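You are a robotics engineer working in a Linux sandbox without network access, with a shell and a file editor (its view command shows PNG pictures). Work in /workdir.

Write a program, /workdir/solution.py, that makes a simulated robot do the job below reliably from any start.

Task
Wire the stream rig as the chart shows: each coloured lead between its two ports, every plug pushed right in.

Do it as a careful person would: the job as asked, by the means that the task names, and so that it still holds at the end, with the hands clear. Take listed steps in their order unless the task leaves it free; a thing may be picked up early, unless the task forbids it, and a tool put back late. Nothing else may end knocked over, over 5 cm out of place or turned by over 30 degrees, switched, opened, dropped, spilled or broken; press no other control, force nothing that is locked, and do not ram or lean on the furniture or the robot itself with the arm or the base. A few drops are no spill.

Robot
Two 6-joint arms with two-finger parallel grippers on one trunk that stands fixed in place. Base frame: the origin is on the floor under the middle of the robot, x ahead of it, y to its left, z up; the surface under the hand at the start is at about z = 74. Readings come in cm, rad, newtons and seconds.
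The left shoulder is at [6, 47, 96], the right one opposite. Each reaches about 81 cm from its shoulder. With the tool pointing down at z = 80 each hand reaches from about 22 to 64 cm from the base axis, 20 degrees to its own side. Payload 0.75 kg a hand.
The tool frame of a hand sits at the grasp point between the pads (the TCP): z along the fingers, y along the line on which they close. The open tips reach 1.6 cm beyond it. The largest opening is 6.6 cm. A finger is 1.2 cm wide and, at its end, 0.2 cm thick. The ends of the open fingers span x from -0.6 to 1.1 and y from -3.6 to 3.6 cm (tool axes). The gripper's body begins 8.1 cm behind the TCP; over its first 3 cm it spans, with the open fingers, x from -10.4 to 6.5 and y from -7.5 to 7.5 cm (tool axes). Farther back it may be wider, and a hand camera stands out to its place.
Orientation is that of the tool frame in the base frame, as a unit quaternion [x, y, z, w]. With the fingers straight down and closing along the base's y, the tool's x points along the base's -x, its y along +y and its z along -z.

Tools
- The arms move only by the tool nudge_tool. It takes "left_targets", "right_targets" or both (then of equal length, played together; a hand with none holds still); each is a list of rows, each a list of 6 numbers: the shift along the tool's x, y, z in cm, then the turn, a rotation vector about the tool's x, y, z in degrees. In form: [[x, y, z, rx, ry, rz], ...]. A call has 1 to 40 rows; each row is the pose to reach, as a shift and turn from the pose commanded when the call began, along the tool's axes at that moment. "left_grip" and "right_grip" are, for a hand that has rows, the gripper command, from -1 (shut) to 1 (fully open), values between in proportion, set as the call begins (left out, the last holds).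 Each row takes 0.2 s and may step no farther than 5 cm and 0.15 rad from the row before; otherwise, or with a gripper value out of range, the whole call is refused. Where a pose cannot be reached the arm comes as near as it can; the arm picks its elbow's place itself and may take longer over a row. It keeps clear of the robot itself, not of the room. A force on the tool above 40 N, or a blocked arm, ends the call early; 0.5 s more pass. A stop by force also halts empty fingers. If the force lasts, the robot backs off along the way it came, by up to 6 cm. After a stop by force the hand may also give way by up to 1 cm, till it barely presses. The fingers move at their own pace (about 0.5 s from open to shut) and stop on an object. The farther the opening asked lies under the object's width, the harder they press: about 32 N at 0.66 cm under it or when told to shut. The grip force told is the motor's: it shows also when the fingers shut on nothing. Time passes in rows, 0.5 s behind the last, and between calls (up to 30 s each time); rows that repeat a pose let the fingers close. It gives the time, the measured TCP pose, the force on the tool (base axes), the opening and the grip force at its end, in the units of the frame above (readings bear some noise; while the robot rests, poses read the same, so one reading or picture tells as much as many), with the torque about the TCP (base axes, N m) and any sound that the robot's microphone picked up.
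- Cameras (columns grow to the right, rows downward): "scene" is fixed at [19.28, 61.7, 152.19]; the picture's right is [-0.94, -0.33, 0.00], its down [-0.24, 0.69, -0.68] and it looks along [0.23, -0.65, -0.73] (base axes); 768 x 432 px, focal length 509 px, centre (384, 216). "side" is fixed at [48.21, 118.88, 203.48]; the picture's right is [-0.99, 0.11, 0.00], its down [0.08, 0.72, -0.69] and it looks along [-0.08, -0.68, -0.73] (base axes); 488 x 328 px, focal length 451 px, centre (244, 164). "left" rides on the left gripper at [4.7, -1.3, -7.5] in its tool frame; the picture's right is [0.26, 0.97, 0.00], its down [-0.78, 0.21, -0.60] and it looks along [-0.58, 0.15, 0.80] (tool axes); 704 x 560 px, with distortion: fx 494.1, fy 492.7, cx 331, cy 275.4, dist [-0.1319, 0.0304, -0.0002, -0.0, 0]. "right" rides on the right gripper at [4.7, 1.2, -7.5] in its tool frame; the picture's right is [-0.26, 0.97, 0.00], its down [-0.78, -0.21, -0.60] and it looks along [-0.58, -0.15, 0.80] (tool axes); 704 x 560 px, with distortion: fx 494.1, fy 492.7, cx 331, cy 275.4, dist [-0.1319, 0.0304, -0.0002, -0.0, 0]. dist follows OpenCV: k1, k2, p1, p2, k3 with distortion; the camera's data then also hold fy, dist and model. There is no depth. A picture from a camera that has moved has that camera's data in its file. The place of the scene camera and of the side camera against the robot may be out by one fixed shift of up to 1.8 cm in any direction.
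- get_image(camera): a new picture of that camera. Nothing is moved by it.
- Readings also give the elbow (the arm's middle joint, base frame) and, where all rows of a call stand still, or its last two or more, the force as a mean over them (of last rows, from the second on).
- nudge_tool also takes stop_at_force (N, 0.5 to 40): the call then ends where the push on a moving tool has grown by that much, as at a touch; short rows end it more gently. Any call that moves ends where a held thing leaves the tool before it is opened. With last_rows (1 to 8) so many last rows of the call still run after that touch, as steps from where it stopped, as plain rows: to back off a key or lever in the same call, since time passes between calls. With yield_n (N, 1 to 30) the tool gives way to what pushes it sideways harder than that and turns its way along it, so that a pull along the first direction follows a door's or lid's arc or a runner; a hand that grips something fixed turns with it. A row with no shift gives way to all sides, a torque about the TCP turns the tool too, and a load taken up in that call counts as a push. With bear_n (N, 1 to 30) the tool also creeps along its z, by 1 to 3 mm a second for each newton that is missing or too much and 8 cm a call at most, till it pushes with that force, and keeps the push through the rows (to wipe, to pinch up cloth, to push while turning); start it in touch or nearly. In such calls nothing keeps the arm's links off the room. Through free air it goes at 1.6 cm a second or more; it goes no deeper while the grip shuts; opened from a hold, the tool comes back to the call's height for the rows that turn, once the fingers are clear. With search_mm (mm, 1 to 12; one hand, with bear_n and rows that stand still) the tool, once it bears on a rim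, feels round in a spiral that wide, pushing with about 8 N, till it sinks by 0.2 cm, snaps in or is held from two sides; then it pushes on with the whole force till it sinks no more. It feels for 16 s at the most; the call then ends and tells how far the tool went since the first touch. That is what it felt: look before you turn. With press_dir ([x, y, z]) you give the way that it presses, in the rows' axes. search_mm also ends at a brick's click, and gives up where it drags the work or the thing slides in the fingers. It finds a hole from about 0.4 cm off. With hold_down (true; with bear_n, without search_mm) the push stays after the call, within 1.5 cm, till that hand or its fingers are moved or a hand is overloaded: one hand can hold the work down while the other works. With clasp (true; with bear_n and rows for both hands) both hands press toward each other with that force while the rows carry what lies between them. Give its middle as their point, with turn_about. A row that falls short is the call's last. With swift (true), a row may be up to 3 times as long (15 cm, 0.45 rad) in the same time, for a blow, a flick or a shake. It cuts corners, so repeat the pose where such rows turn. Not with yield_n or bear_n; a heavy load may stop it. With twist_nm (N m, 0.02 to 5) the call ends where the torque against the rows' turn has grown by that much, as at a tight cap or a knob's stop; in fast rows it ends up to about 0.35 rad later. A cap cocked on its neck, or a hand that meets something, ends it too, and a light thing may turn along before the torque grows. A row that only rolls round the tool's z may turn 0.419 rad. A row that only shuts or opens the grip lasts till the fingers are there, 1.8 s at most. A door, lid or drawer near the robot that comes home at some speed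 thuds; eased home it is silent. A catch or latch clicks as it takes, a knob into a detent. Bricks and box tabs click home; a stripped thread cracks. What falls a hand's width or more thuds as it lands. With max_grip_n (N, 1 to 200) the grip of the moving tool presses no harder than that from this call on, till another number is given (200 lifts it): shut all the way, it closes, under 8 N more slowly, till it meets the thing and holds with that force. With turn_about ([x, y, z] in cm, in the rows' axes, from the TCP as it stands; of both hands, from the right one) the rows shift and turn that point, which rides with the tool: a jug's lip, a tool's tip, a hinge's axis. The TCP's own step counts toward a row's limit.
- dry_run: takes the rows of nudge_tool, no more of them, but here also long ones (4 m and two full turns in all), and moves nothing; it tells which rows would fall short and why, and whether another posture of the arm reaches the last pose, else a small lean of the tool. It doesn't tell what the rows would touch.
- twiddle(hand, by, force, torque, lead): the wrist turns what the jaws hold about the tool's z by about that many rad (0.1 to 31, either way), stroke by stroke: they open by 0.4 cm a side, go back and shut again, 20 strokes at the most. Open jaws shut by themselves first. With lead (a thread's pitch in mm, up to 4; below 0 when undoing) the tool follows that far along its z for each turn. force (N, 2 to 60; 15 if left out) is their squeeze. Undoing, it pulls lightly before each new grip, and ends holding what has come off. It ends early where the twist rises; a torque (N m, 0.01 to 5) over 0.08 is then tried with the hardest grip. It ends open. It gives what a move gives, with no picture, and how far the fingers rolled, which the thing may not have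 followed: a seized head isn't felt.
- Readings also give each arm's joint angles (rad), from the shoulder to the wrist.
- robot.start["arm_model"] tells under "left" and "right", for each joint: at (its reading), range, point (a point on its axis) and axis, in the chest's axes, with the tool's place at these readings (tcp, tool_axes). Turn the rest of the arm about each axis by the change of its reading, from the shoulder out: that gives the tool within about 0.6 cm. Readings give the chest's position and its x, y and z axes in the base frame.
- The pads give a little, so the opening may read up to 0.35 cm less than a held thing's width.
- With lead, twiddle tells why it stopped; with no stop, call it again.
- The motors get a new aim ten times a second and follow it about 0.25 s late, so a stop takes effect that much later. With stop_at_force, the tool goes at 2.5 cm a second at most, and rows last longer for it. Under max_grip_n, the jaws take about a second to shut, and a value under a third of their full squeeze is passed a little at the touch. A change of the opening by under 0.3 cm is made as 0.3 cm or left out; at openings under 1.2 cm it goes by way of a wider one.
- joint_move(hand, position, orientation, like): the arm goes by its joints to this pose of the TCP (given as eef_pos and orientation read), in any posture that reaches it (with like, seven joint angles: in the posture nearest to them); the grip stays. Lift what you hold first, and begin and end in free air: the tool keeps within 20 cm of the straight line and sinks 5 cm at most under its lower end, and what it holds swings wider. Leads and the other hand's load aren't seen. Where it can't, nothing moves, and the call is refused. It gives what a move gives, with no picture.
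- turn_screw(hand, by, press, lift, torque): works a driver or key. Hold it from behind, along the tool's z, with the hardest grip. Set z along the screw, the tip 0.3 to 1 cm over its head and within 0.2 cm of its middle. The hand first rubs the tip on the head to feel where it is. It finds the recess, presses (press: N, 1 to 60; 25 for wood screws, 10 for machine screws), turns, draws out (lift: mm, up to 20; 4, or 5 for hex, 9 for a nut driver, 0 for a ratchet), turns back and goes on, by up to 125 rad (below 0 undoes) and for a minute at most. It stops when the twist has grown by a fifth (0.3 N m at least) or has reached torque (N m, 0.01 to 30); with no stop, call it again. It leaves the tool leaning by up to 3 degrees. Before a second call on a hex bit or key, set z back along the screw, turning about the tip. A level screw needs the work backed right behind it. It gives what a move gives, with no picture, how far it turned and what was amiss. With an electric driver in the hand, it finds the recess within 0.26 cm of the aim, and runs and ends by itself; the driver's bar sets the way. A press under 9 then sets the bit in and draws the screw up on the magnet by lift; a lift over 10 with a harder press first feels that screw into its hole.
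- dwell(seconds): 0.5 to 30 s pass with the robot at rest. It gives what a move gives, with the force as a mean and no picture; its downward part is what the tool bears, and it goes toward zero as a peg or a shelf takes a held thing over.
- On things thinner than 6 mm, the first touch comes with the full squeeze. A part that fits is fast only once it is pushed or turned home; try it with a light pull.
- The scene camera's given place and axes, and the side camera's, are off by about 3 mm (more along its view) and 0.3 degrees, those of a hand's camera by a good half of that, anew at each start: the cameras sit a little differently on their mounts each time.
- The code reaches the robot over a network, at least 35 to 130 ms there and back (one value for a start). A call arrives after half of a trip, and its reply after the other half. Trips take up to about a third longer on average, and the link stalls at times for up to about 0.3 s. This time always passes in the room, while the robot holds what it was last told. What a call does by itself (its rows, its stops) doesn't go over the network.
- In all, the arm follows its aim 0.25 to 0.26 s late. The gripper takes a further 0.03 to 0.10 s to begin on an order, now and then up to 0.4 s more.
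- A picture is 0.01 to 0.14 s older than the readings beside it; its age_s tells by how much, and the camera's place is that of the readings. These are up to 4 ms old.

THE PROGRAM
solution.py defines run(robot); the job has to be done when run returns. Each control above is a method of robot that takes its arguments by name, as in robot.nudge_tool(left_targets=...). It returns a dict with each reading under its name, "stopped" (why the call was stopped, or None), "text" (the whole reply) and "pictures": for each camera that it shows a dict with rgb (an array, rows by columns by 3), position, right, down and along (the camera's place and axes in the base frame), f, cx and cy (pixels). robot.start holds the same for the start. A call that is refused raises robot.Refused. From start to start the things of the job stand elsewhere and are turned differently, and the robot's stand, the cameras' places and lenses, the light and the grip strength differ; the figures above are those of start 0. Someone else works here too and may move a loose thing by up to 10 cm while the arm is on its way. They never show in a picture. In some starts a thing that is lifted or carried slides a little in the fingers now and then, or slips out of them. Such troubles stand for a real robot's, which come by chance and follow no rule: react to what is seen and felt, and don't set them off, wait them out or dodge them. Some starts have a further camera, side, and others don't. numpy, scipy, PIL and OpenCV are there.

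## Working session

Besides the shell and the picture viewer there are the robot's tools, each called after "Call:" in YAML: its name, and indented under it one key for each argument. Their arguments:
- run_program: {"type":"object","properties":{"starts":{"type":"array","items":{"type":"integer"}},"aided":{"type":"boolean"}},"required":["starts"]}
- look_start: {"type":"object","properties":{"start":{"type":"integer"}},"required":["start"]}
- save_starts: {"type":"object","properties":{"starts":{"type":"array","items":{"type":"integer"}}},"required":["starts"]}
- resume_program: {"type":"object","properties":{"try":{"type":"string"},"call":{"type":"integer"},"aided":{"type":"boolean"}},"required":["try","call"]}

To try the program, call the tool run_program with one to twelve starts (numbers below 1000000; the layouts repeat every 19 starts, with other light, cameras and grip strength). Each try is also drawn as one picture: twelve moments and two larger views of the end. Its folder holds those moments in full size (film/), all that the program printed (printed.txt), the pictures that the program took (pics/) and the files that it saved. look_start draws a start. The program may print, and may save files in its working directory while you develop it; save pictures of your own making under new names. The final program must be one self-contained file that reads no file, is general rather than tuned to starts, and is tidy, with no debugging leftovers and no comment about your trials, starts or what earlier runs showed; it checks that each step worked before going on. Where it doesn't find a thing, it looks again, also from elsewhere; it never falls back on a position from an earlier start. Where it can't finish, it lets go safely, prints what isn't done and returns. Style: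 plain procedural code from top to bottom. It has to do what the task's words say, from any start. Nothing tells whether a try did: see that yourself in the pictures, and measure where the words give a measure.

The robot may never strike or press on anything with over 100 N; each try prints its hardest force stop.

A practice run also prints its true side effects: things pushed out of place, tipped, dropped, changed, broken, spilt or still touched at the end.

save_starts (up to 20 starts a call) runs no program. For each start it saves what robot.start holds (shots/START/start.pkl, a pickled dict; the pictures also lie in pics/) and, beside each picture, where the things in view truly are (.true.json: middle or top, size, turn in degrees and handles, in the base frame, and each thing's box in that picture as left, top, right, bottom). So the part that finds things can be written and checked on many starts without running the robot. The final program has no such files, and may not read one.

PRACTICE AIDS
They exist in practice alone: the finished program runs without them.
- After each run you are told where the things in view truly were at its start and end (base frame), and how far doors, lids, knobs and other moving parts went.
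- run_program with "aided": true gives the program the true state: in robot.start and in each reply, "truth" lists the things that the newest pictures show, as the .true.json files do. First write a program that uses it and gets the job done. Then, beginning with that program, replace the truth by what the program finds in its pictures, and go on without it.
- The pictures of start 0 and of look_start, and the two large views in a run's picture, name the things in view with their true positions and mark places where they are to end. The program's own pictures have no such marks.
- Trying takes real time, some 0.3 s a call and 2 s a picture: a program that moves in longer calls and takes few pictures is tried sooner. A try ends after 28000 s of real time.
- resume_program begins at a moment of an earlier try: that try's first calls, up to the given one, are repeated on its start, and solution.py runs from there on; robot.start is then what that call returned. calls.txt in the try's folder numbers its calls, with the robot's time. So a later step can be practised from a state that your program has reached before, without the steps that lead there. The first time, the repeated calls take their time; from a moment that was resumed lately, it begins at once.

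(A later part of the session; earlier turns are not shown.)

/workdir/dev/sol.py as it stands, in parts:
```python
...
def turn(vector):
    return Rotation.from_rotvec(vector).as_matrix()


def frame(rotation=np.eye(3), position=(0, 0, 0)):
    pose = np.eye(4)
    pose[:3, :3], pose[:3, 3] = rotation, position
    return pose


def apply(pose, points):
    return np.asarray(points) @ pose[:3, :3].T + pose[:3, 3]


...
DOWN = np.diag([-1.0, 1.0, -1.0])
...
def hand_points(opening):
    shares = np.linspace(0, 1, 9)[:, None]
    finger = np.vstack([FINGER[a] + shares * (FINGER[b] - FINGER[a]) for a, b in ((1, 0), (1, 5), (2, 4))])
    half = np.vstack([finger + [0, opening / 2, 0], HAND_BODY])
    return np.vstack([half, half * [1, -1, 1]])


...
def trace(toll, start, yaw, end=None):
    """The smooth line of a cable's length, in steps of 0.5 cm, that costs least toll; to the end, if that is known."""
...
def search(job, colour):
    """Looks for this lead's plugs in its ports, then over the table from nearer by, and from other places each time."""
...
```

```bash
cd /workdir/dev; cat > t_trunk.py <<'EOF'
import re,glob,pickle,sys
from sol import *
np.set_printoptions(precision=1,suppress=True,linewidth=200)
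vec=lambda s:np.array(s.split(),float)
P=[]
for d in sorted(glob.glob('/workdir/runs/0[1-5]*_start*')):
    try: L=open(d+'/trace.txt').read()
    except: continue
    m=re.search(r'^rig \[(.*?)\] (\S+)',L,re.M)
    if not m: continue
    rig=frame(turn([0,0,float(m[2])]),vec(m[1])); goal=None
    for l in L.split('\n'):
        p=re.search(r'pinch (left|right) \[(.*?)\] \[(.*?)\]',l)
        if p: goal=(vec(p[2]),vec(p[3]))
        g=re.match(r'\s+([\d.]+) ([lr]) (\S+) \[(.*?)\] \[(.*?)\] F \[(.*?)\] w ([\d.]+)(.*)',l)
        if not g: continue
        pos,e=vec(g[4]),vec(g[5])*[1,1,-1]
        if pos[0]>-20 or pos[2]>12: continue
        T=rig@frame(Rotation.from_euler('ZXY',e,degrees=True).as_matrix()@DOWN,pos); pts=apply(T,hand_points(0)); k=pts[:,0].argmin()
        P.append((pts[k,0],pts[k,1],pts[k,2],d[14:],g[1],g[2],g[3],pos,e,vec(g[6]),g[8].strip()[:90],goal))
print(len(P))
for p in P:
    if 'stop' in p[10] and p[0]<20: print('STOP %.1f %.1f %.1f'%p[:3],*p[3:11])
print()
for lo,hi in ((0,4),(4,8),(8,12),(12,16),(16,20),(20,26),(26,50)):
    S=sorted([p for p in P if lo<=abs(p[1])<hi and 'stop' not in p[10] and p[7][2]<3.5],key=lambda p:p[0])
    print('|y|',lo,hi,np.array([p[0] for p in S[:30:2]]))
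    for p in S[:1]: print('   %.1f %.1f %.1f'%p[:3],*p[3:10],p[11])
EOF
python3 t_trunk.py | cut -c1-230 | head -60
```

```text
10614
STOP 17.5 -29.3 84.6 021_start1 85.1 r carry/grip [-24.2 -18.8   1.9] [119.   0. -15.] [1. 1. 2.] stopped in row 1 (right hand): the force on the tool passed its limit at 40 N (t
STOP 17.6 -30.2 83.7 021_start1 164.9 r carry/settle/go [-24.4 -24.2   1.7] [ 9. -0. -0.] [-1. -2.  7.] stopped in row 2 (right hand): the force on the tool passed its limit at 40 N (t
STOP 15.9 -30.4 87.1 022_start1 1198.2 r carry/take_cable/grip [-25.7 -26.8   2.6] [132.  -0. -15.] [ 1.  0. -0.] stopped in row 1 (right hand): the held thing left the tool; the commanded pose
STOP 17.3 -17.6 84.0 024_start13 73.3 r carry/take_cable [-23.3  -9.8   2. ] [-66.  -0.   0.] [-2. -3.  4.] stopped in row 9 (right hand): the force on the tool changed by as much as was a
STOP 19.0 10.0 82.5 024_start14 215.8 l carry/take_cable [-25.6   5.5   1.7] [-68.  -0. -15.] [-1.  2.  1.] stopped in row 11 (left hand): the force on the tool changed by as much as was a
STOP 19.3 -34.7 82.7 024_start14 354.0 r carry/take_cable [-25.9 -39.8   1.9] [-72.   0. -15.] [0. 1. 5.] stopped in row 9 (right hand): the force on the tool changed by as much as was a
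STOP 19.7 -4.1 84.4 024_start14 425.0 l carry/take_cable [-26.4  -5.6   1.8] [-94.   0. -15.] [-2.  3. -0.] stopped in row 11 (left hand): the force on the tool changed by as much as was a
STOP 18.8 -4.2 83.8 024_start16 460.7 r carry/take_cable [-26.5  -4.1   1.4] [79.  0.  1.] [-1. -4.  0.] stopped in row 11 (right hand): the force on the tool changed by as much as was
STOP 19.5 -6.4 84.6 027_start19 135.4 l carry/take_cable [-26.2  -9.7   1.9] [-93.  -0. -30.] [-0.  0.  2.] stopped in row 10 (left hand): the force on the tool changed by as much as was a
STOP 19.7 -4.0 83.7 027_start19 293.8 r carry/take_cable [-26.   -9.3   1.7] [91. -0.  0.] [-0. -2.  0.] stopped in row 10 (right hand): the force on the tool changed by as much as was
STOP 18.8 45.2 81.1 027_start19 656.8 l carry/take_cable [-26.   37.4   1.8] [-81.  -0. -30.] [-2.  1.  4.] stopped in row 9 (left hand): the force on the tool changed by as much as was as
STOP 18.5 5.0 84.5 027_start20 49.8 l carry/take_cable [-23.8   9.1   1.9] [-113.   -0.  -30.] [ 2. -2.  2.] stopped in row 9 (left hand): the force on the tool changed by as much as was as
STOP 17.6 -30.1 84.5 027_start20 89.5 r carry/take_cable [-24.4 -18.9   1.8] [125.   0. -15.] [-1. -1.  3.] stopped in row 9 (right hand): the force on the tool changed by as much as was a
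STOP 18.4 33.1 84.3 027_start20 712.7 l carry/take_cable [-25.1  35.6   1.6] [46. -0. 25.] [-1.  1.  3.] stopped in row 11 (left hand): the force on the tool changed by as much as was a
STOP 19.3 -36.0 81.7 027_start21 51.1 r carry/take_cable [-26.9 -33.5   1.6] [98. -0. 25.] [ 0. -1.  4.] stopped in row 10 (right hand): the force on the tool changed by as much as was
STOP 19.6 -13.8 83.9 027_start21 650.9 r carry/take_cable [-26.8  -3.4   1.4] [-98.   0.   0.] [-0. -1.  3.] stopped in row 11 (right hand): the force on the tool changed by as much as was
STOP 19.1 38.0 81.0 027_start22 144.8 l carry/take_cable [-20.1  43.1   1.4] [-119.   -0.   25.] [-2. -1.  5.] stopped in row 11 (left hand): the force on the tool changed by as much as was a
STOP 19.4 -1.6 83.6 027_start22 180.1 r carry/take_cable [-21.5   1.3   1.7] [65. -0.  0.] [-2. -5.  0.] stopped in row 9 (right hand): the force on the tool changed by as much as was a
STOP 19.0 13.9 85.3 027_start22 213.9 l carry/take_cable [-26.4  15.5   1.5] [30.  0. 25.] [-0.  2.  7.] stopped in row 11 (left hand): the force on the tool changed by as much as was a
STOP 17.8 -29.5 84.2 027_start22 590.9 r carry/take_cable [-25.3 -22.1   1.7] [-56.   0.  25.] [0. 1. 2.] stopped in row 9 (right hand): the force on the tool changed by as much as was a
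STOP 18.8 -37.5 86.4 027_start23 511.9 r carry/take_cable [-27.2 -39.3   1.8] [164.  -0. -15.] [ 0. -0.  4.] stopped in row 8 (right hand): the force on the tool changed by as much as was a
STOP 19.2 -31.3 81.2 027_start24 390.1 r carry/take_cable [-25.8 -26.3   1.9] [ 89.  -0. -30.] [-0.  1.  0.] stopped in row 10 (right hand): the force on the tool changed by as much as was
STOP 18.4 -0.4 83.8 027_start24 610.6 l carry/take_cable [-26.4  -1.9   1.6] [68. -0.  0.] [ 0. -2.  2.] stopped in row 11 (left hand): the force on the tool changed by as much as was a
STOP 19.3 -38.4 81.0 027_start31 537.8 r carry/take_cable [-26.1 -34.4   2. ] [ 82.   0. -30.] [-4. -1.  7.] stopped in row 7 (right hand): the force on the tool changed by as much as was a
STOP 17.7 -15.3 83.7 027_start32 168.8 r carry/take_cable [-23.5 -10.6   1.6] [-88.   0.  -0.] [1. 0. 2.] stopped in row 10 (right hand): the force on the tool changed by as much as was
STOP 17.6 -40.6 84.3 027_start32 203.4 r carry/take_cable [-24.3 -34.7   1.5] [76.  0. 25.] [2. 3. 3.] stopped in row 11 (right hand): the force on the tool changed by as much as was
STOP 19.7 -10.1 83.9 029_start25 322.6 r carry/take_cable [-20.9 -15.6   1.6] [75.  0.  1.] [-2. -4.  0.] stopped in row 11 (right hand): the force on the tool changed by as much as was
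STOP 19.1 1.7 81.4 029_start26 385.1 r carry/take_cable [-26.8  11.    1.9] [-93.  -0.  25.] [1. 0. 2.] stopped in row 9 (right hand): the force on the tool changed by as much as was a
STOP 19.3 40.9 80.9 029_start26 663.5 l carry/take_cable [-25.8  38.4   2. ] [-80.  -0. -30.] [-2.  2.  4.] stopped in row 7 (left hand): the force on the tool changed by as much as was as
STOP 18.7 34.7 84.5 029_start26 5509.4 l carry/take_cable [-28.4  34.1   2.1] [-112.    0.  -30.] [-1.  1.  4.] stopped in row 8 (left hand): the force on the tool changed by as much as was as
STOP 18.5 34.3 84.5 029_start26 5533.4 l carry/take_cable [-28.4  34.1   2.1] [-108.   -0.  -30.] [-2.  3.  7.] stopped in row 8 (left hand): the force on the tool changed by as much as was as
STOP 19.7 -19.7 83.9 029_start27 46.8 r carry/take_cable [-20.9 -16.9   1.7] [-68.  -0.  -0.] [-3. -1.  0.] stopped in row 11 (right hand): the force on the tool changed by as much as was
STOP 17.9 -37.6 81.6 029_start27 80.7 r carry/take_cable [-23.1 -40.6   1.6] [93.  0. 25.] [0. 1. 2.] stopped in row 9 (right hand): the force on the tool changed by as much as was a
STOP 17.6 -33.5 84.7 029_start27 788.4 r carry/take_cable [-24.6 -26.6   1.8] [112.   0. -30.] [-1. -1.  6.] stopped in row 8 (right hand): the force on the tool changed by as much as was a
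STOP 17.6 -7.6 84.2 029_start28 183.9 r carry/take_cable [-23.9   1.1   1.6] [85.  0. 15.] [1. 2. 1.] stopped in row 11 (right hand): the force on the tool changed by as much as was
STOP 19.2 8.3 83.6 029_start28 335.4 l carry/take_cable [-21.6  15.8   1.6] [-69.  -0.  -0.] [-1.  2.  1.] stopped in row 10 (left hand): the force on the tool changed by as much as was a
STOP 18.9 -4.5 84.1 029_start28 451.0 l carry/take_cable/grip [-25.2  -2.8   1.9] [-121.   -0.  -43.] [-1.  0. -1.] stopped in row 1 (left hand): the force on the tool passed its limit at 40 N (th
STOP 18.4 -5.5 84.2 029_start28 474.8 l carry/take_cable [-25.1  -3.2   1.9] [-116.   -0.  -42.] [-2.  0.  2.] stopped in row 10 (left hand): the force on the tool changed by as much as was a
STOP 17.7 -21.4 83.7 029_start28 701.2 r carry/take_cable [-24.2 -17.4   1.6] [35. -0. -0.] [-2. -3. -0.] stopped in row 9 (right hand): the force on the tool changed by as much as was a
STOP 18.8 -18.8 83.6 029_start29 444.7 r carry/take_cable [-26.1 -13.4   1.6] [-98.  -0.  -0.] [-0.  1.  5.] stopped in row 10 (right hand): the force on the tool changed by as much as was
STOP 18.8 -38.9 84.6 029_start29 984.3 r carry/take_cable [-26.7 -33.5   2. ] [100.  -0. -30.] [-2.  0.  3.] stopped in row 9 (right hand): the force on the tool changed by as much as was a
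STOP 19.7 9.6 83.6 029_start29 1670.1 l carry/take_cable [-26.1  12.1   1.7] [21.  0.  0.] [-1.  2.  3.] stopped in row 11 (left hand): the force on the tool changed by as much as was a
STOP 17.5 15.2 94.0 029_start30 299.3 l carry/take_cable [-26.5  18.8   1.7] [-20.   0. -15.] [-0. -2.  4.] stopped in row 10 (left hand): the force on the tool changed by as much as was a
STOP 20.0 5.5 83.8 029_start30 758.5 l carry/take_cable [-26.1   6.    1.7] [97.  0. -1.] [-1.  4.  2.] stopped in row 10 (left hand): the force on the tool changed by as much as was a
STOP 19.2 -44.9 84.5 029_start34 131.7 r carry/take_cable [-22.  -35.7   1.6] [-83.   0.  25.] [-1. -1.  4.] stopped in row 11 (right hand): the force on the tool changed by as much as was
STOP 17.4 -5.6 86.5 029_start34 166.4 l carry/take_cable [-20.1  10.9   1.6] [-133.   -0.   15.] [0. 1. 1.] stopped in row 11 (left hand): the force on the tool changed by as much as was a
STOP 18.1 1.7 89.0 029_start34 207.7 r carry/take_cable [-27.2  10.1   1.8] [140.   0. -42.] [-1. -3.  4.] stopped in row 10 (right hand): the force on the tool changed by as much as was
STOP 19.0 -13.1 85.7 029_start34 445.7 r carry/take_cable [-26.2  -6.8   1.6] [25. -0. 25.] [-1. -1.  0.] stopped in row 11 (right hand): the force on the tool changed by as much as was
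STOP 17.4 -37.9 84.5 029_start34 799.6 r carry/take_cable [-26.2 -24.3   1.6] [-44.  -0.  25.] [-0. -1.  2.] stopped in row 10 (right hand): the force on the tool changed by as much as was
STOP 18.8 -53.1 84.5 029_start34 833.2 r carry/take_cable [-23.9 -40.4   1.6] [-53.   0.  25.] [0. 0. 1.] stopped in row 10 (right hand): the force on the tool changed by as much as was
STOP 17.5 4.8 82.8 029_start38 177.2 r carry/take_cable [-26.8   5.4   1.9] [ 70.   0. -15.] [0. 2. 1.] stopped in row 10 (right hand): the force on the tool changed by as much as was
STOP 19.3 3.1 82.6 029_start38 219.6 l carry/take_cable [-26.3  -4.3   1.8] [-89.  -0. -15.] [1. 1. 1.] stopped in row 11 (left hand): the force on the tool changed by as much as was a
STOP 19.3 11.2 84.4 029_start38 257.7 l carry/take_cable [-26.4  10.3   1.8] [-91.  -0. -15.] [-1. -0.  0.] stopped in row 11 (left hand): the force on the tool changed by as much as was a
STOP 18.8 2.5 84.0 029_start38 371.7 r carry/take_cable [-26.8  -2.8   2. ] [-88.   0.   0.] [ 1.  3. -1.] stopped in row 9 (right hand): the force on the tool changed by as much as was a
STOP 19.2 -11.8 84.4 029_start38 402.6 r carry/take_cable [-26.3 -13.9   1.8] [-81.  -0.  15.] [1. 0. 4.] stopped in row 10 (right hand): the force on the tool changed by as much as was
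STOP 19.2 3.6 84.6 029_start38 438.0 r carry/take_cable [-26.4   0.6   1.9] [ 93.   0. -15.] [-2. -5. -1.] stopped in row 10 (right hand): the force on the tool changed by as much as was
STOP 19.0 21.9 83.6 029_start38 571.8 l carry/take_cable [-26.3  17.7   1.6] [-80.  -0.   0.] [-1.  1. -0.] stopped in row 10 (left hand): the force on the tool changed by as much as was a
STOP 19.5 40.1 84.3 029_start38 785.3 l carry/take_cable [-26.2  38.5   1.6] [-77.  -0.  15.] [-1.  2.  4.] stopped in row 10 (left hand): the force on the tool changed by as much as was a
STOP 19.0 -4.7 83.8 029_start38 975.2 r carry/take_cable [-26.1  -5.    1.7] [77.  0. -0.] [1. 1. 0.] stopped in row 10 (right hand): the force on the tool changed by as much as was
```

```bash
cd /workdir && cat build.sh && wc -l src/*.py && cat src/6_job.py
```

```text
#!/bin/bash
cd /workdir
python3 - "$1" <<'PY'
import sys,glob
s="\n\n".join(open(f).read().strip("\n")+"\n" for f in sorted(glob.glob('src/[0-9]_*.py')))
open('dev/sol.py','w').write(s)
open('solution.py','w').write(s+("" if sys.argv[1]=="final" else open('src/debug_tail.py').read()))
PY
python3 -c "import sys; sys.path.insert(0,'dev'); import sol"
   310 src/1_core.py
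   309 src/2_arm.py
   228 src/3_plug.py
   159 src/4_table.py
   240 src/5_plan.py
   790 src/6_job.py
    82 src/debug_tail.py
  2118 total
# ---- Getting to know the rig and the chart ----

CHART_SCALE = 0.531


def read_chart(views):
    """The colour of the lead at each port, from the row of plug marks on the chart; None if it can't be made out."""
    z, y = np.meshgrid(np.arange(14, 40, 0.1), np.arange(-40, 40, 0.1), indexing="ij")
    wall = np.dstack([np.full(z.shape, WALL_X), y, z])
    totals, counts = np.zeros((len(HUES), *z.shape)), np.zeros(z.shape)
    for view in views:
        _, across, up = np.moveaxis(plane_points(view["camera"], 0, WALL_X), 2, 0)
        view = tint(view, (abs(across) < 18) & (up > 12) & (up < 26))
        pixels = project(view["camera"], wall)
        seen = sample(view["free"], pixels) > 0.99
        totals += [sample(view[colour], pixels) * seen for colour in HUES]
        counts += seen
    covers = np.array([cv2.blur(total / np.maximum(counts, 1), (5, 15)) for total in totals])
    ink, unseen = covers.max(0), cv2.blur(np.float32(counts == 0), (5, 15))
    marks = np.int32(np.round([10 * CHART_SCALE * port["y"] for port in PORTS]))
    on_marks = np.mean([np.roll(ink, -k, 1) for k in marks], 0)
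    between = np.mean([np.roll(ink + unseen, -k, 1) for k in (marks[1:] + marks[:-1]) // 2], 0)
    score = (on_marks - between)[:, 200:-200]
    row, column = np.unravel_index(score.argmax(), score.shape)
    found = covers[:, row, column + 200 + marks]
    wiring = [list(HUES)[k] for k in found.argmax(0)]
    pairs = [[port["kind"] for port, lead in zip(PORTS, wiring) if lead == colour] for colour in set(wiring)]
    clear = (found.max(0) - np.sort(found, 0)[-2]).min() > 0.3
    return wiring if clear and all(len(kinds) == 2 and kinds[0] == kinds[1] for kinds in pairs) else None


def view_from(job, hand, x, y, z, tilt):
    """A picture from about this place and tilt (degrees), or from the nearest one that the hand can reach."""
    for aside, more in itertools.product(range(0, 40, 3), (0, 10, -10)):
        pose = frame(attitude(np.radians(tilt + more), -0.25 * SIDE[hand]), [x, y + SIDE[hand] * aside, z])
        if np.isfinite(strain(job, hand, pose, WIDE_OPEN)):
            take_turn(job, hand)
            travel(job, hand, pose, WIDE_OPEN)
            return look(job, hand)
    raise Amiss(f"the {hand} hand can't get to its lookout")


def find_bearings(job):
    """Finds the rig, learns each arm's errors and reads the chart."""
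    for hand in HANDS:
        look(job, hand)
    walls = []
    for attempt in range(3):
        for hand in HANDS:
            side = SIDE[hand]
            for x, y, z, tilt in ((-18, 12, 29, 0), (-15, 5, 14, 35), (-18, 30, 29, 0)):
                view_from(job, hand, x - 2 * attempt, side * (y + 3 * attempt), z, tilt)
            walls.append(view_from(job, hand, -15 + 2 * attempt, side * (8 + 3 * attempt), 36 - 3 * attempt, 52))
        wiring = read_chart(walls) or read_chart(walls[-2:])
        if wiring and all(sum(sighting[0] == hand for sighting in job.sightings) >= 3 for hand in HANDS):
            job.wiring = wiring
            return
    raise Amiss("the rig or its chart can't be made out")


def ports_of(job, colour):
    return [port for port, lead in enumerate(job.wiring) if lead == colour]


def seated(job, port):
    """The plug that is, or is to be, in this port."""
    pose = seat(port, job.gaps.get(port, 0))
    return {"colour": job.wiring[port], "kind": PORTS[port]["kind"], "pose": pose, "port": port}


# ---- Choosing a grip ----

CARRY_Z = 11.0


def hold(kind, tilt, lift=0.2):
    """The hand's pose in the plug's frame: the pads on the body's sides, their lowest corner lift above its bottom."""
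    sine, cosine, size = np.sin(tilt), np.cos(tilt), PLUGS[kind]
    z = lift - size["tall"] / 2 + 1.6 * cosine + max(0.76 * sine, -0.26 * sine)
    depth = (z - 0.25 * sine - 0.1) / cosine
    back = size["long"] / 2 + np.clip(0.55 - 2 * tilt, 0.2, 0.55)
    return frame(attitude(tilt), [0.25 * cosine - depth * sine - back, 0, z])


def upright(plug):
    """The plug's pose without its roll, and no lower than the table."""
    yaw, pitch, _ = Rotation.from_matrix(plug["pose"][:3, :3]).as_euler("ZYX")
    position = plug["pose"][:3, 3] + [0, 0, max(0, PLUGS[plug["kind"]]["tall"] / 2 - middle(plug)[2])]
    return frame(Rotation.from_euler("ZY", [yaw, pitch]).as_matrix(), position)


def lookout(grasp):
    """The pose from which the hand looks at what it is to take with this grasp."""
    return raised(grasp @ frame(position=[1.0, 0, -7.0]), 8.0)


def beneath(job, points):
    """Whether any of these points would meet a plug that is in its port if it went straight up or down."""
    x, y, _ = points[points[:, 2] < PORT_Z + 1].T
    sizes = [(PLUGS[PORTS[port]["kind"]], PORTS[port]["y"]) for port in job.gaps]
    return any(((x > -size["long"] - BOOT - 0.2) & (abs(y - at) < size["wide"] / 2 + 0.15)).any() for size, at in sizes)


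def choose_grip(job, plug, target, hands=HANDS):
    """The least cost, hand (None if there is none) and tilt for taking the plug and bringing it to the target pose."""
    kind, best = plug["kind"], (np.inf, None, None)
    wide, low = PLUGS[kind]["wide"], middle(plug)[2] < PORT_Z - 1
    for hand, tilt in itertools.product(hands, np.radians([15, 10, 20, 25, 30, 35, 40, 45, 0, -10])):
        grasp, end = upright(plug) @ hold(kind, tilt), target @ hold(kind, tilt)
        barred = cramped(job, grasp) or low and beneath(job, apply(grasp, hand_points(wide + 1.2)))
        cost = np.inf if barred else 3 * abs(tilt - np.radians(17))
        short = frame(position=[-3, 0, 0]) @ end
        for pose, opening in ((end, wide), (grasp, wide + 1.4), (lookout(grasp), WIDE_OPEN),
                              (raised(grasp, CARRY_Z), wide), (raised(short, CARRY_Z), wide)):
            cost += strain(job, hand, pose, opening) if cost < best[0] else 0
        if cost < best[0]:
            best = (cost, hand, tilt)
    return best


# ---- Looking at the ports and the table ----

# A plug that stands out of its port by less than HOME is in; at the very end one gets another push unless it is SNUG.
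HOME, SNUG = 0.15, 0.1


def gap_at(job, view, port, outs):
    """How far the plug stands out of its port, fitted from each of these guesses; None if no plug is seen there."""
    reaches = (14, 8, 5, 4) if np.linalg.norm(view["camera"][:3, 3] - seat(port)[:3, 3]) < 30 else (5, 4)
    spread = np.diag([0.6, 0.06, 0.04, 0.02, 0.02, 0.02]) ** 2
    fits = [fit_plug(view, job.wiring[port], PORTS[port]["kind"], seat(port, out), spread, reaches) for out in outs]
    fit = max(fits, key=lambda fit: fit["match"])
    return -fit["pose"][0, 3] if fit["match"] > 0.55 and fit["seen"] > 0.4 else None


def inspect(job, port):
    """Looks closely at a port and notes how far its plug stands out, or that none is in it; also its neighbours."""
    plug = seated(job, port)
    _, hand, tilt = choose_grip(job, plug, plug["pose"])
    if hand is None:
        raise Amiss(f"{PORTS[port]['name']} is out of reach")
    take_turn(job, hand)
    job.checked.discard(port)
    for aside in (0, 3):
        pose = frame(position=[0, aside * SIDE[hand], aside]) @ lookout(seat(port) @ hold(plug["kind"], tilt))
        travel(job, hand, pose, WIDE_OPEN)
        view = tint(look(job, hand))
        for other in [port] + [other for other in job.gaps if 0 < abs(PORTS[other]["y"] - PORTS[port]["y"]) < 5]:
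            gap = gap_at(job, view, other, np.arange(0, PLUGS[PORTS[other]["kind"]]["tip"], 0.5))
            if gap is not None and (other == port or gap < HOME):
                job.gaps[other] = gap
                job.checked.add(other)
        if port in job.checked:
            return view
    job.gaps.pop(port, None)
    return view


def without_seated(job, view):
    covered = np.any([silhouette(view, seated(job, port), 1.2) for port in job.gaps], 0)
    return view | {"clear": view["clear"] & ~covered}


def gone(view, plug):
    """Whether the place where this plug lay is in plain sight and shows too little of its colour."""
    spots = np.mgrid[0.4 - PLUGS[plug["kind"]]["long"]:-0.3:0.3, -0.5:0.6:0.25, :1].reshape(3, -1).T
    pixels = project(view["camera"], apply(plug["pose"], spots))
    return sample(view["clear"], pixels).min() > 0.99 and sample(view[plug["colour"]], pixels).mean() < 0.25


def note_plugs(job, views):
    """Brings the loose plugs up to date (hidden ones stay, with little worth); gives the colours that lack one."""
    views, lacking = [without_seated(job, view) for view in views], []
    for colour in sorted(set(job.wiring)):
        ports = [port for port in ports_of(job, colour) if port not in job.gaps]
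        fits = [fit for view in views for fit in find_plugs(view, colour, PORTS[ports[0]]["kind"])] if ports else []
        for fit in fits:
            fit["worth"] -= 0.25 * sum(np.linalg.norm(middle(fit) - spot) < 2 for spot in job.blanks[colour])
            fit["worth"] -= max(0, overhang(middle(fit)) - 0.5)
        known = [plug | {"worth": min(plug["worth"], 0.62)} for plug in job.loose.get(colour, [])
                 if not any(gone(view, plug) for view in views)]
        job.loose[colour] = best_plugs(fits + known, len(ports))
        lacking += [colour] * (len(job.loose[colour]) < len(ports))
    return lacking


def search(job, colour):
    """Looks for this lead's plugs in its ports, then over the table from nearer by, and from other places each time."""
    job.searches += 1
    for port in set(ports_of(job, colour)) - set(job.gaps):
        if colour not in note_plugs(job, [inspect(job, port)]):
            return
    homes = [PORTS[port]["y"] for port in ports_of(job, colour)]
    near = np.mean([middle(plug)[1] for plug in job.loose[colour]] or homes)
    x, aside, z, tilt = ((-22, 4, 24, 0), (-15, 0, 22, 10), (-20, -5, 16, 25))[job.searches % 3]
    for y in sorted(np.array([32, 11, -11, -32]) + aside, key=lambda y: abs(y - near)):
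        view = view_from(job, "left" if y + rig_pose(job)[1, 3] > 0 else "right", x, y, z, tilt)
        if colour not in note_plugs(job, [tint(view)]):
            return


def survey(job):
    """Looks down with both hands: are the seated plugs still in, and how do the leads lie that can be found?"""
    for hand in HANDS:
        park(job, hand)
    views = [tint(look(job, hand)) for hand in HANDS]
    for port in set(job.gaps) - job.checked:
        gap = gap_at(job, views[PORTS[port]["y"] < 0], port, [job.gaps[port]])
        if gap is None or gap > 0.45:
            inspect(job, port)
    lacking = note_plugs(job, views)
    if lacking:
        search(job, lacking[job.searches // 3 % len(lacking)])
    covers, seen = map_table(views)
    plugs = []
    for colour, found in job.loose.items():
        home = {port: rooted(views, seated(job, port)) for port in ports_of(job, colour) if port in job.gaps}
        loose = [rooted(views, plug) for plug in found]
        if len(home) + len(loose) == 1:
            loose.append(lost_mate(covers, seen, *home.values(), *loose))
        if home or loose:
            loose.sort(key=lambda plug: middle(plug)[1])
            if len(found) == 2 and crossed(covers, seen, *loose):
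                loose.reverse()
            plugs += [home.get(port) or loose.pop() | {"port": port} for port in ports_of(job, colour)]
    return describe_table(covers, seen, plugs)


# ---- Taking a plug and laying it down ----

# By so much the opening reads less than the width of a gripped plug.
PAD_GIVE = 0.13


def forget(job, colour, spot):
    job.loose[colour] = [plug for plug in job.loose[colour] if np.linalg.norm(middle(plug) - spot) > 1]


def find_again(job, plug, hand, tilt):
    """Goes over the plug; gives it as it is seen from there, and the view."""
    take_turn(job, hand)
    colour, kind, spot = plug["colour"], plug["kind"], middle(plug)
    travel(job, hand, lookout(upright(plug) @ hold(kind, tilt)), WIDE_OPEN)
    view = without_seated(job, tint(look(job, hand)))
    fits = find_plugs(view, colour, kind) + [fit_lying(view, colour, kind, *spot[:2], heading(plug["pose"]))]
    for fit in fits:
        unmoved = np.linalg.norm(middle(fit) - spot) < 0.6 and np.linalg.norm(tail(fit) - tail(plug)) < 0.8
        fit["worth"] += 0.15 * (unmoved and fit["worth"] < 0.5)
    found = best_plugs([fit for fit in fits if np.linalg.norm(middle(fit) - spot) < 2.5], 1)
    forget(job, colour, spot)
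    job.loose[colour] += found
    if not found:
        job.blanks[colour].append(spot)
        raise Amiss(f"the {colour} plug is not where it was seen")
    return plug | found[0], view


def finger_room(view, plug):
    """How far the left and the right finger may stand off the plug's sides without landing on something else."""
    reaches = np.arange(0.3, 1.7, 0.1)
    zone = finger_zone(plug, reaches)
    taken = sample(obstacles(view, plug, HUES), project(view["camera"], zone)).reshape(zone.shape[:3]).max(2) > 0.5
    return np.clip(np.where(taken.any(1), reaches[taken.argmax(1)], 2) / 2 - 0.1, 0.45, 0.7)


def overlay(view, plug):
    """Where shut fingers get in beside leads that lie on the plug (None if none do), and how far to draw it back."""
    size, bore = PLUGS[plug["kind"]], HOLES[plug["kind"]][0] / 2
    ahead, across = np.meshgrid(np.arange(-4, 6, 0.1), np.arange(-4, 4.01, 0.1), indexing="ij")
    points = np.dstack([ahead - size["long"] / 2, across, np.full(ahead.shape, size["tall"] / 2 + 0.2)])
    others = obstacles(view, plug, set(HUES) - {plug["colour"]})
    taken = sample(others, project(view["camera"], apply(upright(plug), points))) > 0.5
    taken &= (ahead < size["long"] / 2 - 0.5) | (abs(across) > bore + 0.2)
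    end, over, entry = size["long"] / 2 + size["tip"], taken & (abs(across) < size["wide"] / 2 + 0.3), None
    if (over & (abs(ahead) < 0.9)).sum() > 10:
        distance = np.hypot(1.3 * ahead, across) + 9 * cv2.dilate(np.uint8(taken), np.ones((17, 11), np.uint8))
        entry = np.array([ahead.flat[distance.argmin()], across.flat[distance.argmin()], 0])
    over &= (ahead > -0.9) & (ahead < end)
    crossed = min((over & (across > 0.1)).sum(), (over & (across < -0.1)).sum()) > 3
    return entry, end + 0.7 - max(0, ahead[over].min()) if crossed else 0


def let_go(job, hand, wider=1.2):
    grip(job, hand, max(job.reading[f"{hand}_width"], 0.6) + wider)
    job.held = None
    go(job, hand, shifted(tool_pose(job, hand), np.r_[-0.5, 0, 3, 0, 0, 0]), 1.5)


def lower(job, hand, grasp):
    """Comes down to the grasp in short steps, but no farther once a finger bears on something; gives what is left."""
< truncated lines 309-492 >
...iss * [0, 1, 1], -0.25, 0.25)
            go(job, hand, shifted(tool_pose(job, hand), np.r_[-miss[0] - 1.2, 0, 0, 0, 0, 0]), 1.0)
            if jams > 3 or jams > 1 and miss[0] > size["tip"] - 0.6:
                break
    raise Amiss(f"the {job.held['colour']} plug did not go into {PORTS[port]['name']}")


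def move_plug(job, plug, place=None, height=CARRY_Z):
    """Takes a loose plug at this height to the given pose on the table, or else into its port."""
    colour, port, size = plug["colour"], plug["port"], PLUGS[plug["kind"]]
    target, lift = seat(port) if place is None else place, 0.6 if job.misses[port] % 3 else 0.2
    plug, view = find_again(job, plug, *choose_grip(job, plug, target)[1:])
    job.misses[port] += 1
    _, hand, tilt = choose_grip(job, plug, target, [view["hand"]])
    if hand is None:
        raise Amiss(f"the {colour} plug is out of reach")
    entry, back = overlay(view, plug)
    footprint = np.mgrid[-size["long"]:size["tip"] + 0.4:0.3, -0.8:0.9:0.8, :1].reshape(3, -1).T
    while back < 6 and beneath(job, apply(upright(plug), footprint - [back, 0, 0])):
        back += 0.5
    job.checked.clear()
    on_edge = take_hold(job, hand, plug, tilt, finger_room(view, plug) if entry is None else (0.7, 0.7), entry, lift)
    job.offers[port] += place is None
    job.misses[port] = 2 if place is None and job.offers[port] % 2 == 0 else 0
    forget(job, colour, middle(plug))
    if back:
        go(job, hand, frame(position=upright(plug)[:3, :3] @ [-back, 0, 0.1]) @ tool_pose(job, hand), 1.5)
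    go(job, hand, raised(tool_pose(job, hand), height), 2.0)
    if on_edge:
        spread_out(job)
    elif place is not None:
        job.laid[port].append(middle(plug | {"pose": place})[:2])
        put_down(job, place)
    else:
        swing(job, hand, raised(before_port(job, 4), height))
        if not plug_in(job, False):
            job.silent.add(port)
        job.misses[port] = job.offers[port] = 0
        inspect(job, port)


def ajar(job):
    """The ports whose plugs need another push: they stand out, did not snap, or at the very end are not quite snug.

    After two pushes a plug waits for its next one till more of the rig is wired.
    """
    last, pushes = len(job.gaps) == len(PORTS), {port: job.pushes[port, len(job.gaps)] for port in job.gaps}
    return [port for port in sorted(pushes, key=pushes.get) if (last or pushes[port] < 2)
            and (port in job.silent or job.gaps[port] > (SNUG if last and pushes[port] < 2 else HOME))]


def push_again(job, port):
    """Takes hold of a plug that is in its port and pushes it home."""
    inspect(job, port)
    if port not in ajar(job):
        return
    job.silent.discard(port)
    job.pushes[port, len(job.gaps)] += 1
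    plug = seated(job, port)
    _, hand, tilt = choose_grip(job, plug, seat(port))
    if hand is None:
        raise Amiss(f"{PORTS[port]['name']} is out of reach")
    take_turn(job, hand)
    travel(job, hand, lookout(plug["pose"] @ hold(plug["kind"], tilt)))
    take_hold(job, hand, plug, tilt, (0.55, 0.55), lift=0.2 if job.pushes[port, len(job.gaps)] % 2 else 0.5)
    del job.gaps[port]
    job.checked.clear()
    plug_in(job, True)
    inspect(job, port)


# ---- Moving a lead by its cable ----

PINCH = 2.4


def choose_pinch(job, table, colour, line, stations, route_from):
    """The cheapest hand (None if there is none) and route for pinching a cable at one of these (point, cost) pairs."""
    others, patch = other_leads(table, colour), np.mgrid[-2.4:-0.7:0.2, -1.6:1.7:0.2, :1].reshape(3, -1).T
    options, best = [], (np.inf, None, None)
    for k, extra in stations:
        zone = apply(lying("JACK", *line[k], course(line, k)), patch)
        extra += (12 * others[cell_of(zone)].mean() + 3 * (1 - table.covers[colour][cell_of(line[k])])
                  + 20 * max(0, overhang(line[k]) + 0.5) + 10 * intrusions(table.lines, colour, line, k).max())
        options += [(extra + max(1.5 * tilt, -2.5 * tilt), k, tilt, yaw)
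                    for tilt in np.radians([0, 15, 30, 42, -15, -25]) for yaw in (0, np.pi)]
    for extra, k, tilt, yaw in sorted(options):
        route = route_from(line, k, lying("JACK", *line[k], course(line, k) + yaw) @ hold("JACK", tilt, 0))
        if cramped(job, route[0]) or any(beneath(job, apply(pose, hand_points(PINCH))) for pose in route):
            continue
        for hand in HANDS:
            cost = extra
            for pose in job.slips[hand]:
                cost += 2 * max(0, 1 - np.linalg.norm(step_between(pose, route[0]) / [3, 3, 3, 0.4, 0.4, 0.4]))
            for pose in route:
                cost += strain(job, hand, pose, PINCH) / 2 if cost < best[0] else 0
            if cost < best[0]:
                best = (cost, hand, route)
    return best[1:]


def take_cable(job, colour, hand, route):
    """Sets the fingertips on the table round a cable, pinches it and takes it along the route; back, if that fails."""
    grasp, height = route[0], route[0][2, 3]
    take_turn(job, hand)
    job.checked.clear()
    job.slips[hand].append(grasp)
    travel(job, hand, raised(grasp, height + 3), PINCH)
    settle(job, hand, raised(grasp, height + 0.6), 0.35, 2, 1.2)
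    go(job, hand, raised(grasp, height + 0.1), 1.2)
    nudge(job, hand, [[0.0] * 6] * 8, bear_n=2, press_dir=(-grasp[2, :3]).tolist())
    if tool_pose(job, hand)[2, 3] > height + 0.8 or not 0.15 < grip(job, hand, 0) < 0.65:
        let_go(job, hand)
        raise Amiss(f"the {colour} cable was not pinched properly")
    job.loose[colour], passed = [], [raised(grasp, height + 1)]
    try:
        for pose in route[1:]:
            swing(job, hand, pose, 2.0)
            passed.append(pose)
        job.slips[hand].pop()
    except Amiss:
        for pose in passed[::-1] if job.reading[f"{hand}_width"] > 0.15 else []:
            swing(job, hand, pose, 2.0)
        raise
    finally:
        let_go(job, hand)


def carry_route(y, line, k, grasp):
    """From a grasp at this point: up over the plugs, across to y, and down backward so that they face the rig."""
    half = np.clip(len(line) // 2, k - 15, k + 15)
    ahead, hang = line[[half - 60, half + 60]].mean(0) - line[half], CELL * max(k, len(line) - k) - 1.7
    across, held = course(line, half, 20), frame(position=[*-line[k], 0]) @ grasp
    axis = wrapped(across + np.copysign(np.pi / 2, ahead @ [-np.sin(across), np.cos(across)]))
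    y -= np.clip(0.5 * ahead @ [-np.sin(axis), np.cos(axis)], -3, 3)
    up = [frame(turn([0, lean, 0]), [*np.clip(line[k] + share * ahead, [APEX_X, -39], [-13, 39]), z])
          for share, z, lean in ((0.2, 7, 0), (0.7, 15, -0.2), (1.2, hang + 5, -0.4))]
    down = [frame(turn([0, lean, 0]) @ turn([0, 0, -axis]), [APEX_X + way, y, z])
            for way, z, lean in ((13, hang + 5, -0.4), (min(hang - 1, 20), hang + 1, -0.4),
                                 (min(hang - 7, 14), hang - 3.5, -0.2), (5, 9, 0), (0, 1, 0))]
    return [grasp] + [pose @ held for pose in up + down]


def tug_route(shift, lift, line, k, grasp):
    """From a grasp at this point: up by lift, along x by shift while turning the plug toward the rig, and down."""
    held, spin = frame(position=[*-line[k], 0]) @ grasp, turn([0, 0, np.clip(-wrapped(course(line, k) + np.pi), -1, 1)])
    x = max(line[k, 0] + shift, APEX_X) if shift < 0 else min(line[k, 0] + shift, -10)
    y = np.clip(line[k, 1], lift - 42, 42 - lift)
    return [grasp, raised(grasp, grasp[2, 3] + lift), frame(spin, [x, y, lift]) @ held, frame(spin, [x, y, 1]) @ held]


def tug(job, table, plug):
    """Draws a plug that can't be taken as it lies into the open, or back onto the table, by its cable."""
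    colour = plug["colour"]
    shift, lift = (12, 12) if overhang(middle(plug)) > -2 else (-6, 1) if middle(plug)[0] > -14 else (4, 1)
    line = table.lines[colour][::1 if plug["port"] == ports_of(job, colour)[0] else -1]
    missed = [pose[:2, 3] for hand in HANDS for pose in job.slips[hand]]
    stations = [(k, k / 20 + sum(max(0, 2.5 - np.linalg.norm(line[k] - spot) / 2) for spot in missed))
                for k in range(40, len(line) - 50, 5)]
    hand, route = choose_pinch(job, table, colour, line, stations, partial(tug_route, shift, lift))
    if hand is None:
        raise Amiss(f"the {colour} lead is out of reach")
    take_cable(job, colour, hand, route)


# ---- The steps of the job ----

STEPS = 140


def handle(job, table, plug, spot=None):
    """Takes a loose plug to its port, or to about this spot (x, y, yaw).

    After one miss the plug is first laid in a better place, after two it is tugged by its cable, and so on in turn.
    """
    port = plug["port"]
    awkward, y, home = job.misses[port] % 3, middle(plug)[1], PORTS[port]["y"]
    if spot is None and (awkward or choose_grip(job, plug, seat(port))[1] is None):
        nearer = np.median([y + np.clip(home - y, -3, 3), home, -rig_pose(job)[1, 3]])
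        spot = np.array([LAID_X, nearer, 0.5 * heading(plug["pose"])])
    place = None if spot is None else resting_place(job, table, plug, spot)
    if "lost" in plug or spot is not None and place is None or awkward == 2:
        job.misses[port] += 1
        tug(job, table, plug)
    else:
        move_plug(job, plug, place)


def carry(job, table, colour, y):
    """Lifts a whole lead by its middle and lays it down at y, or as far toward there as one hand can take it.

    A lead whose middle can't be pinched, or only together with another, is first drawn forward by a plug.
    """
    line, half = table.lines[colour], len(table.lines[colour]) // 2
    job.carries[colour] += 1
    job.misses[colour] += 1
    plugs = [plug for plug in table.plugs if plug["colour"] == colour and "lost" not in plug]
    reach = OFF_MIDDLE if len(plugs) == 2 else half - 48
    stations = [(k, abs(k - half) / 4) for k in range(half - reach, half + reach + 1, 3) if overhang(line[k]) < 0.3]
    if len(plugs) == 2 and job.misses[colour] % 3 == 1:
        stations = [(k, cost) for k, cost in stations if intrusions(table.lines, colour, line, k).max() < 0.6]
    for share in (1, 0.8, 0.6, 0.4) if job.misses[colour] % 3 else ():
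        goal = np.clip(line[half, 1] + share * (y - line[half, 1]), PLACES[0], PLACES[-1])
        hand, route = choose_pinch(job, table, colour, line, stations, partial(carry_route, goal))
        if hand:
            take_cable(job, colour, hand, route)
            for key in colour, *ports_of(job, colour):
                job.misses[key] = 0
            return
    crowding = {plug["port"]: row.sum() for plug, row in zip(table.plugs, table.crowded)}
    plug = min(plugs, key=lambda plug: middle(plug)[0] + 5 * job.misses[plug["port"]] + 3 * crowding[plug["port"]])
    x = min(middle(plug)[0] + 4 + 1.5 * max(0, nearest_pinch(job) - line[half, 0]), -6)
    handle(job, table, plug, np.array([x, np.clip(middle(plug)[1], -28, 28), 0.5 * heading(plug["pose"])]))


def rescue(job, table):
    """Brings back a plug that hangs over the table's edge; False if there is none."""
    for number, plug in enumerate(table.plugs):
        colour, mate = plug["colour"], table.plugs[number ^ 1]
        if "lost" in plug and overhang(middle(plug)) > 0 and job.rescues[colour] < 9:
            job.rescues[colour] += 1
            if mate["port"] in job.gaps or job.rescues[colour] % 4 == 0:
                tug(job, table, plug)
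            else:
                carry(job, table, colour, np.clip(middle(mate)[1], -27, 27))
            return True
    return False


def unhook(job, table):
    """Undoes a crossing between leads that are wound round each other; False if there is none that can be undone."""
    for _, number, spot in unhookings(job, table)[:40] if sum(job.unhooked.values()) < 12 else ():
        plug = table.plugs[number]
        place = lying(plug["kind"], *spot)
        if choose_grip(job, plug, place)[1]:
            job.unhooked[plug["port"]] += 1
            move_plug(job, plug, place, 8.0 if job.gaps else 5.5)
            return True
    return False


def next_step(job):
    """Does whatever comes next; True once every plug has been seen to be home."""
    unchecked = sorted(set(job.gaps) - job.checked)
    if job.wiring is None:
        find_bearings(job)
    elif ajar(job):
        push_again(job, ajar(job)[0])
    elif len(job.gaps) < len(PORTS):
        table = survey(job)
        moves = [] if rescue(job, table) or unhook(job, table) else plan(job, table)
        for plug, y in moves[:1]:
            if y is None:
                handle(job, table, plug)
            else:
                carry(job, table, plug["colour"], y)
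    elif unchecked:
        beside = unchecked[0] + 1
        inspect(job, beside if beside in unchecked else unchecked[0])
    else:
        return True
    return False


def recover(job):
    """Lays down what is held, or else just lets go of it."""
    if job.held:
        hand = job.held["hand"]
        try:
            put_down(job)
        except Amiss:
            job.held = None
            grip(job, hand, 3.2)


def withdraw(job):
    """Takes both hands up and clear of the work."""
    for hand in HANDS:
        try:
            park(job, hand)
        except Amiss as trouble:
            print(f"The {hand} hand could not be parked: {trouble}.")


def new_job(robot):
    """Everything that is known and remembered during the job."""
    return SimpleNamespace(
        robot=robot, reading=robot.start, arms={hand: load_arm(robot.start, hand) for hand in HANDS},
        lag={hand: np.zeros(6) for hand in HANDS},  # how far each joint's command lies beyond its reading
        errors=np.zeros(len(PRIOR)), doubt=np.diag(PRIOR ** 2), sightings=[],
        wiring=None,  # the colour of the lead for each port
        loose={},  # by colour, the plugs that lie on the table
        held=None,  # the plug in the fingers, with its pose in the tool's frame
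        gaps={},  # by port, how far the plug in it stands out
        checked=set(),  # the ports that were seen closely since anything was last touched
        silent=set(),  # the ports whose plugs did not snap
        # What has been attempted and where, so that the next attempt differs.
        misses=Counter(), offers=Counter(), carries=Counter(), unhooked=Counter(), rescues=Counter(), spreads=Counter(),
        pushes=Counter(), searches=0, blanks=defaultdict(list), slips=defaultdict(list), laid=defaultdict(list))


def run(robot):
    job, done = new_job(robot), False
    for _ in range(STEPS):
        try:
            done = next_step(job)
        except Exception as trouble:
            print(f"Setback: {trouble}.")
            recover(job)
        if done:
            break
    withdraw(job)
    if done:
        print("Every plug was seen to be home in its port.")
    else:
        undone = ", ".join(port["name"] for k, port in enumerate(PORTS) if job.gaps.get(k, 1) > HOME)
        print(f"Not done: {undone or 'the last check'}.")
```

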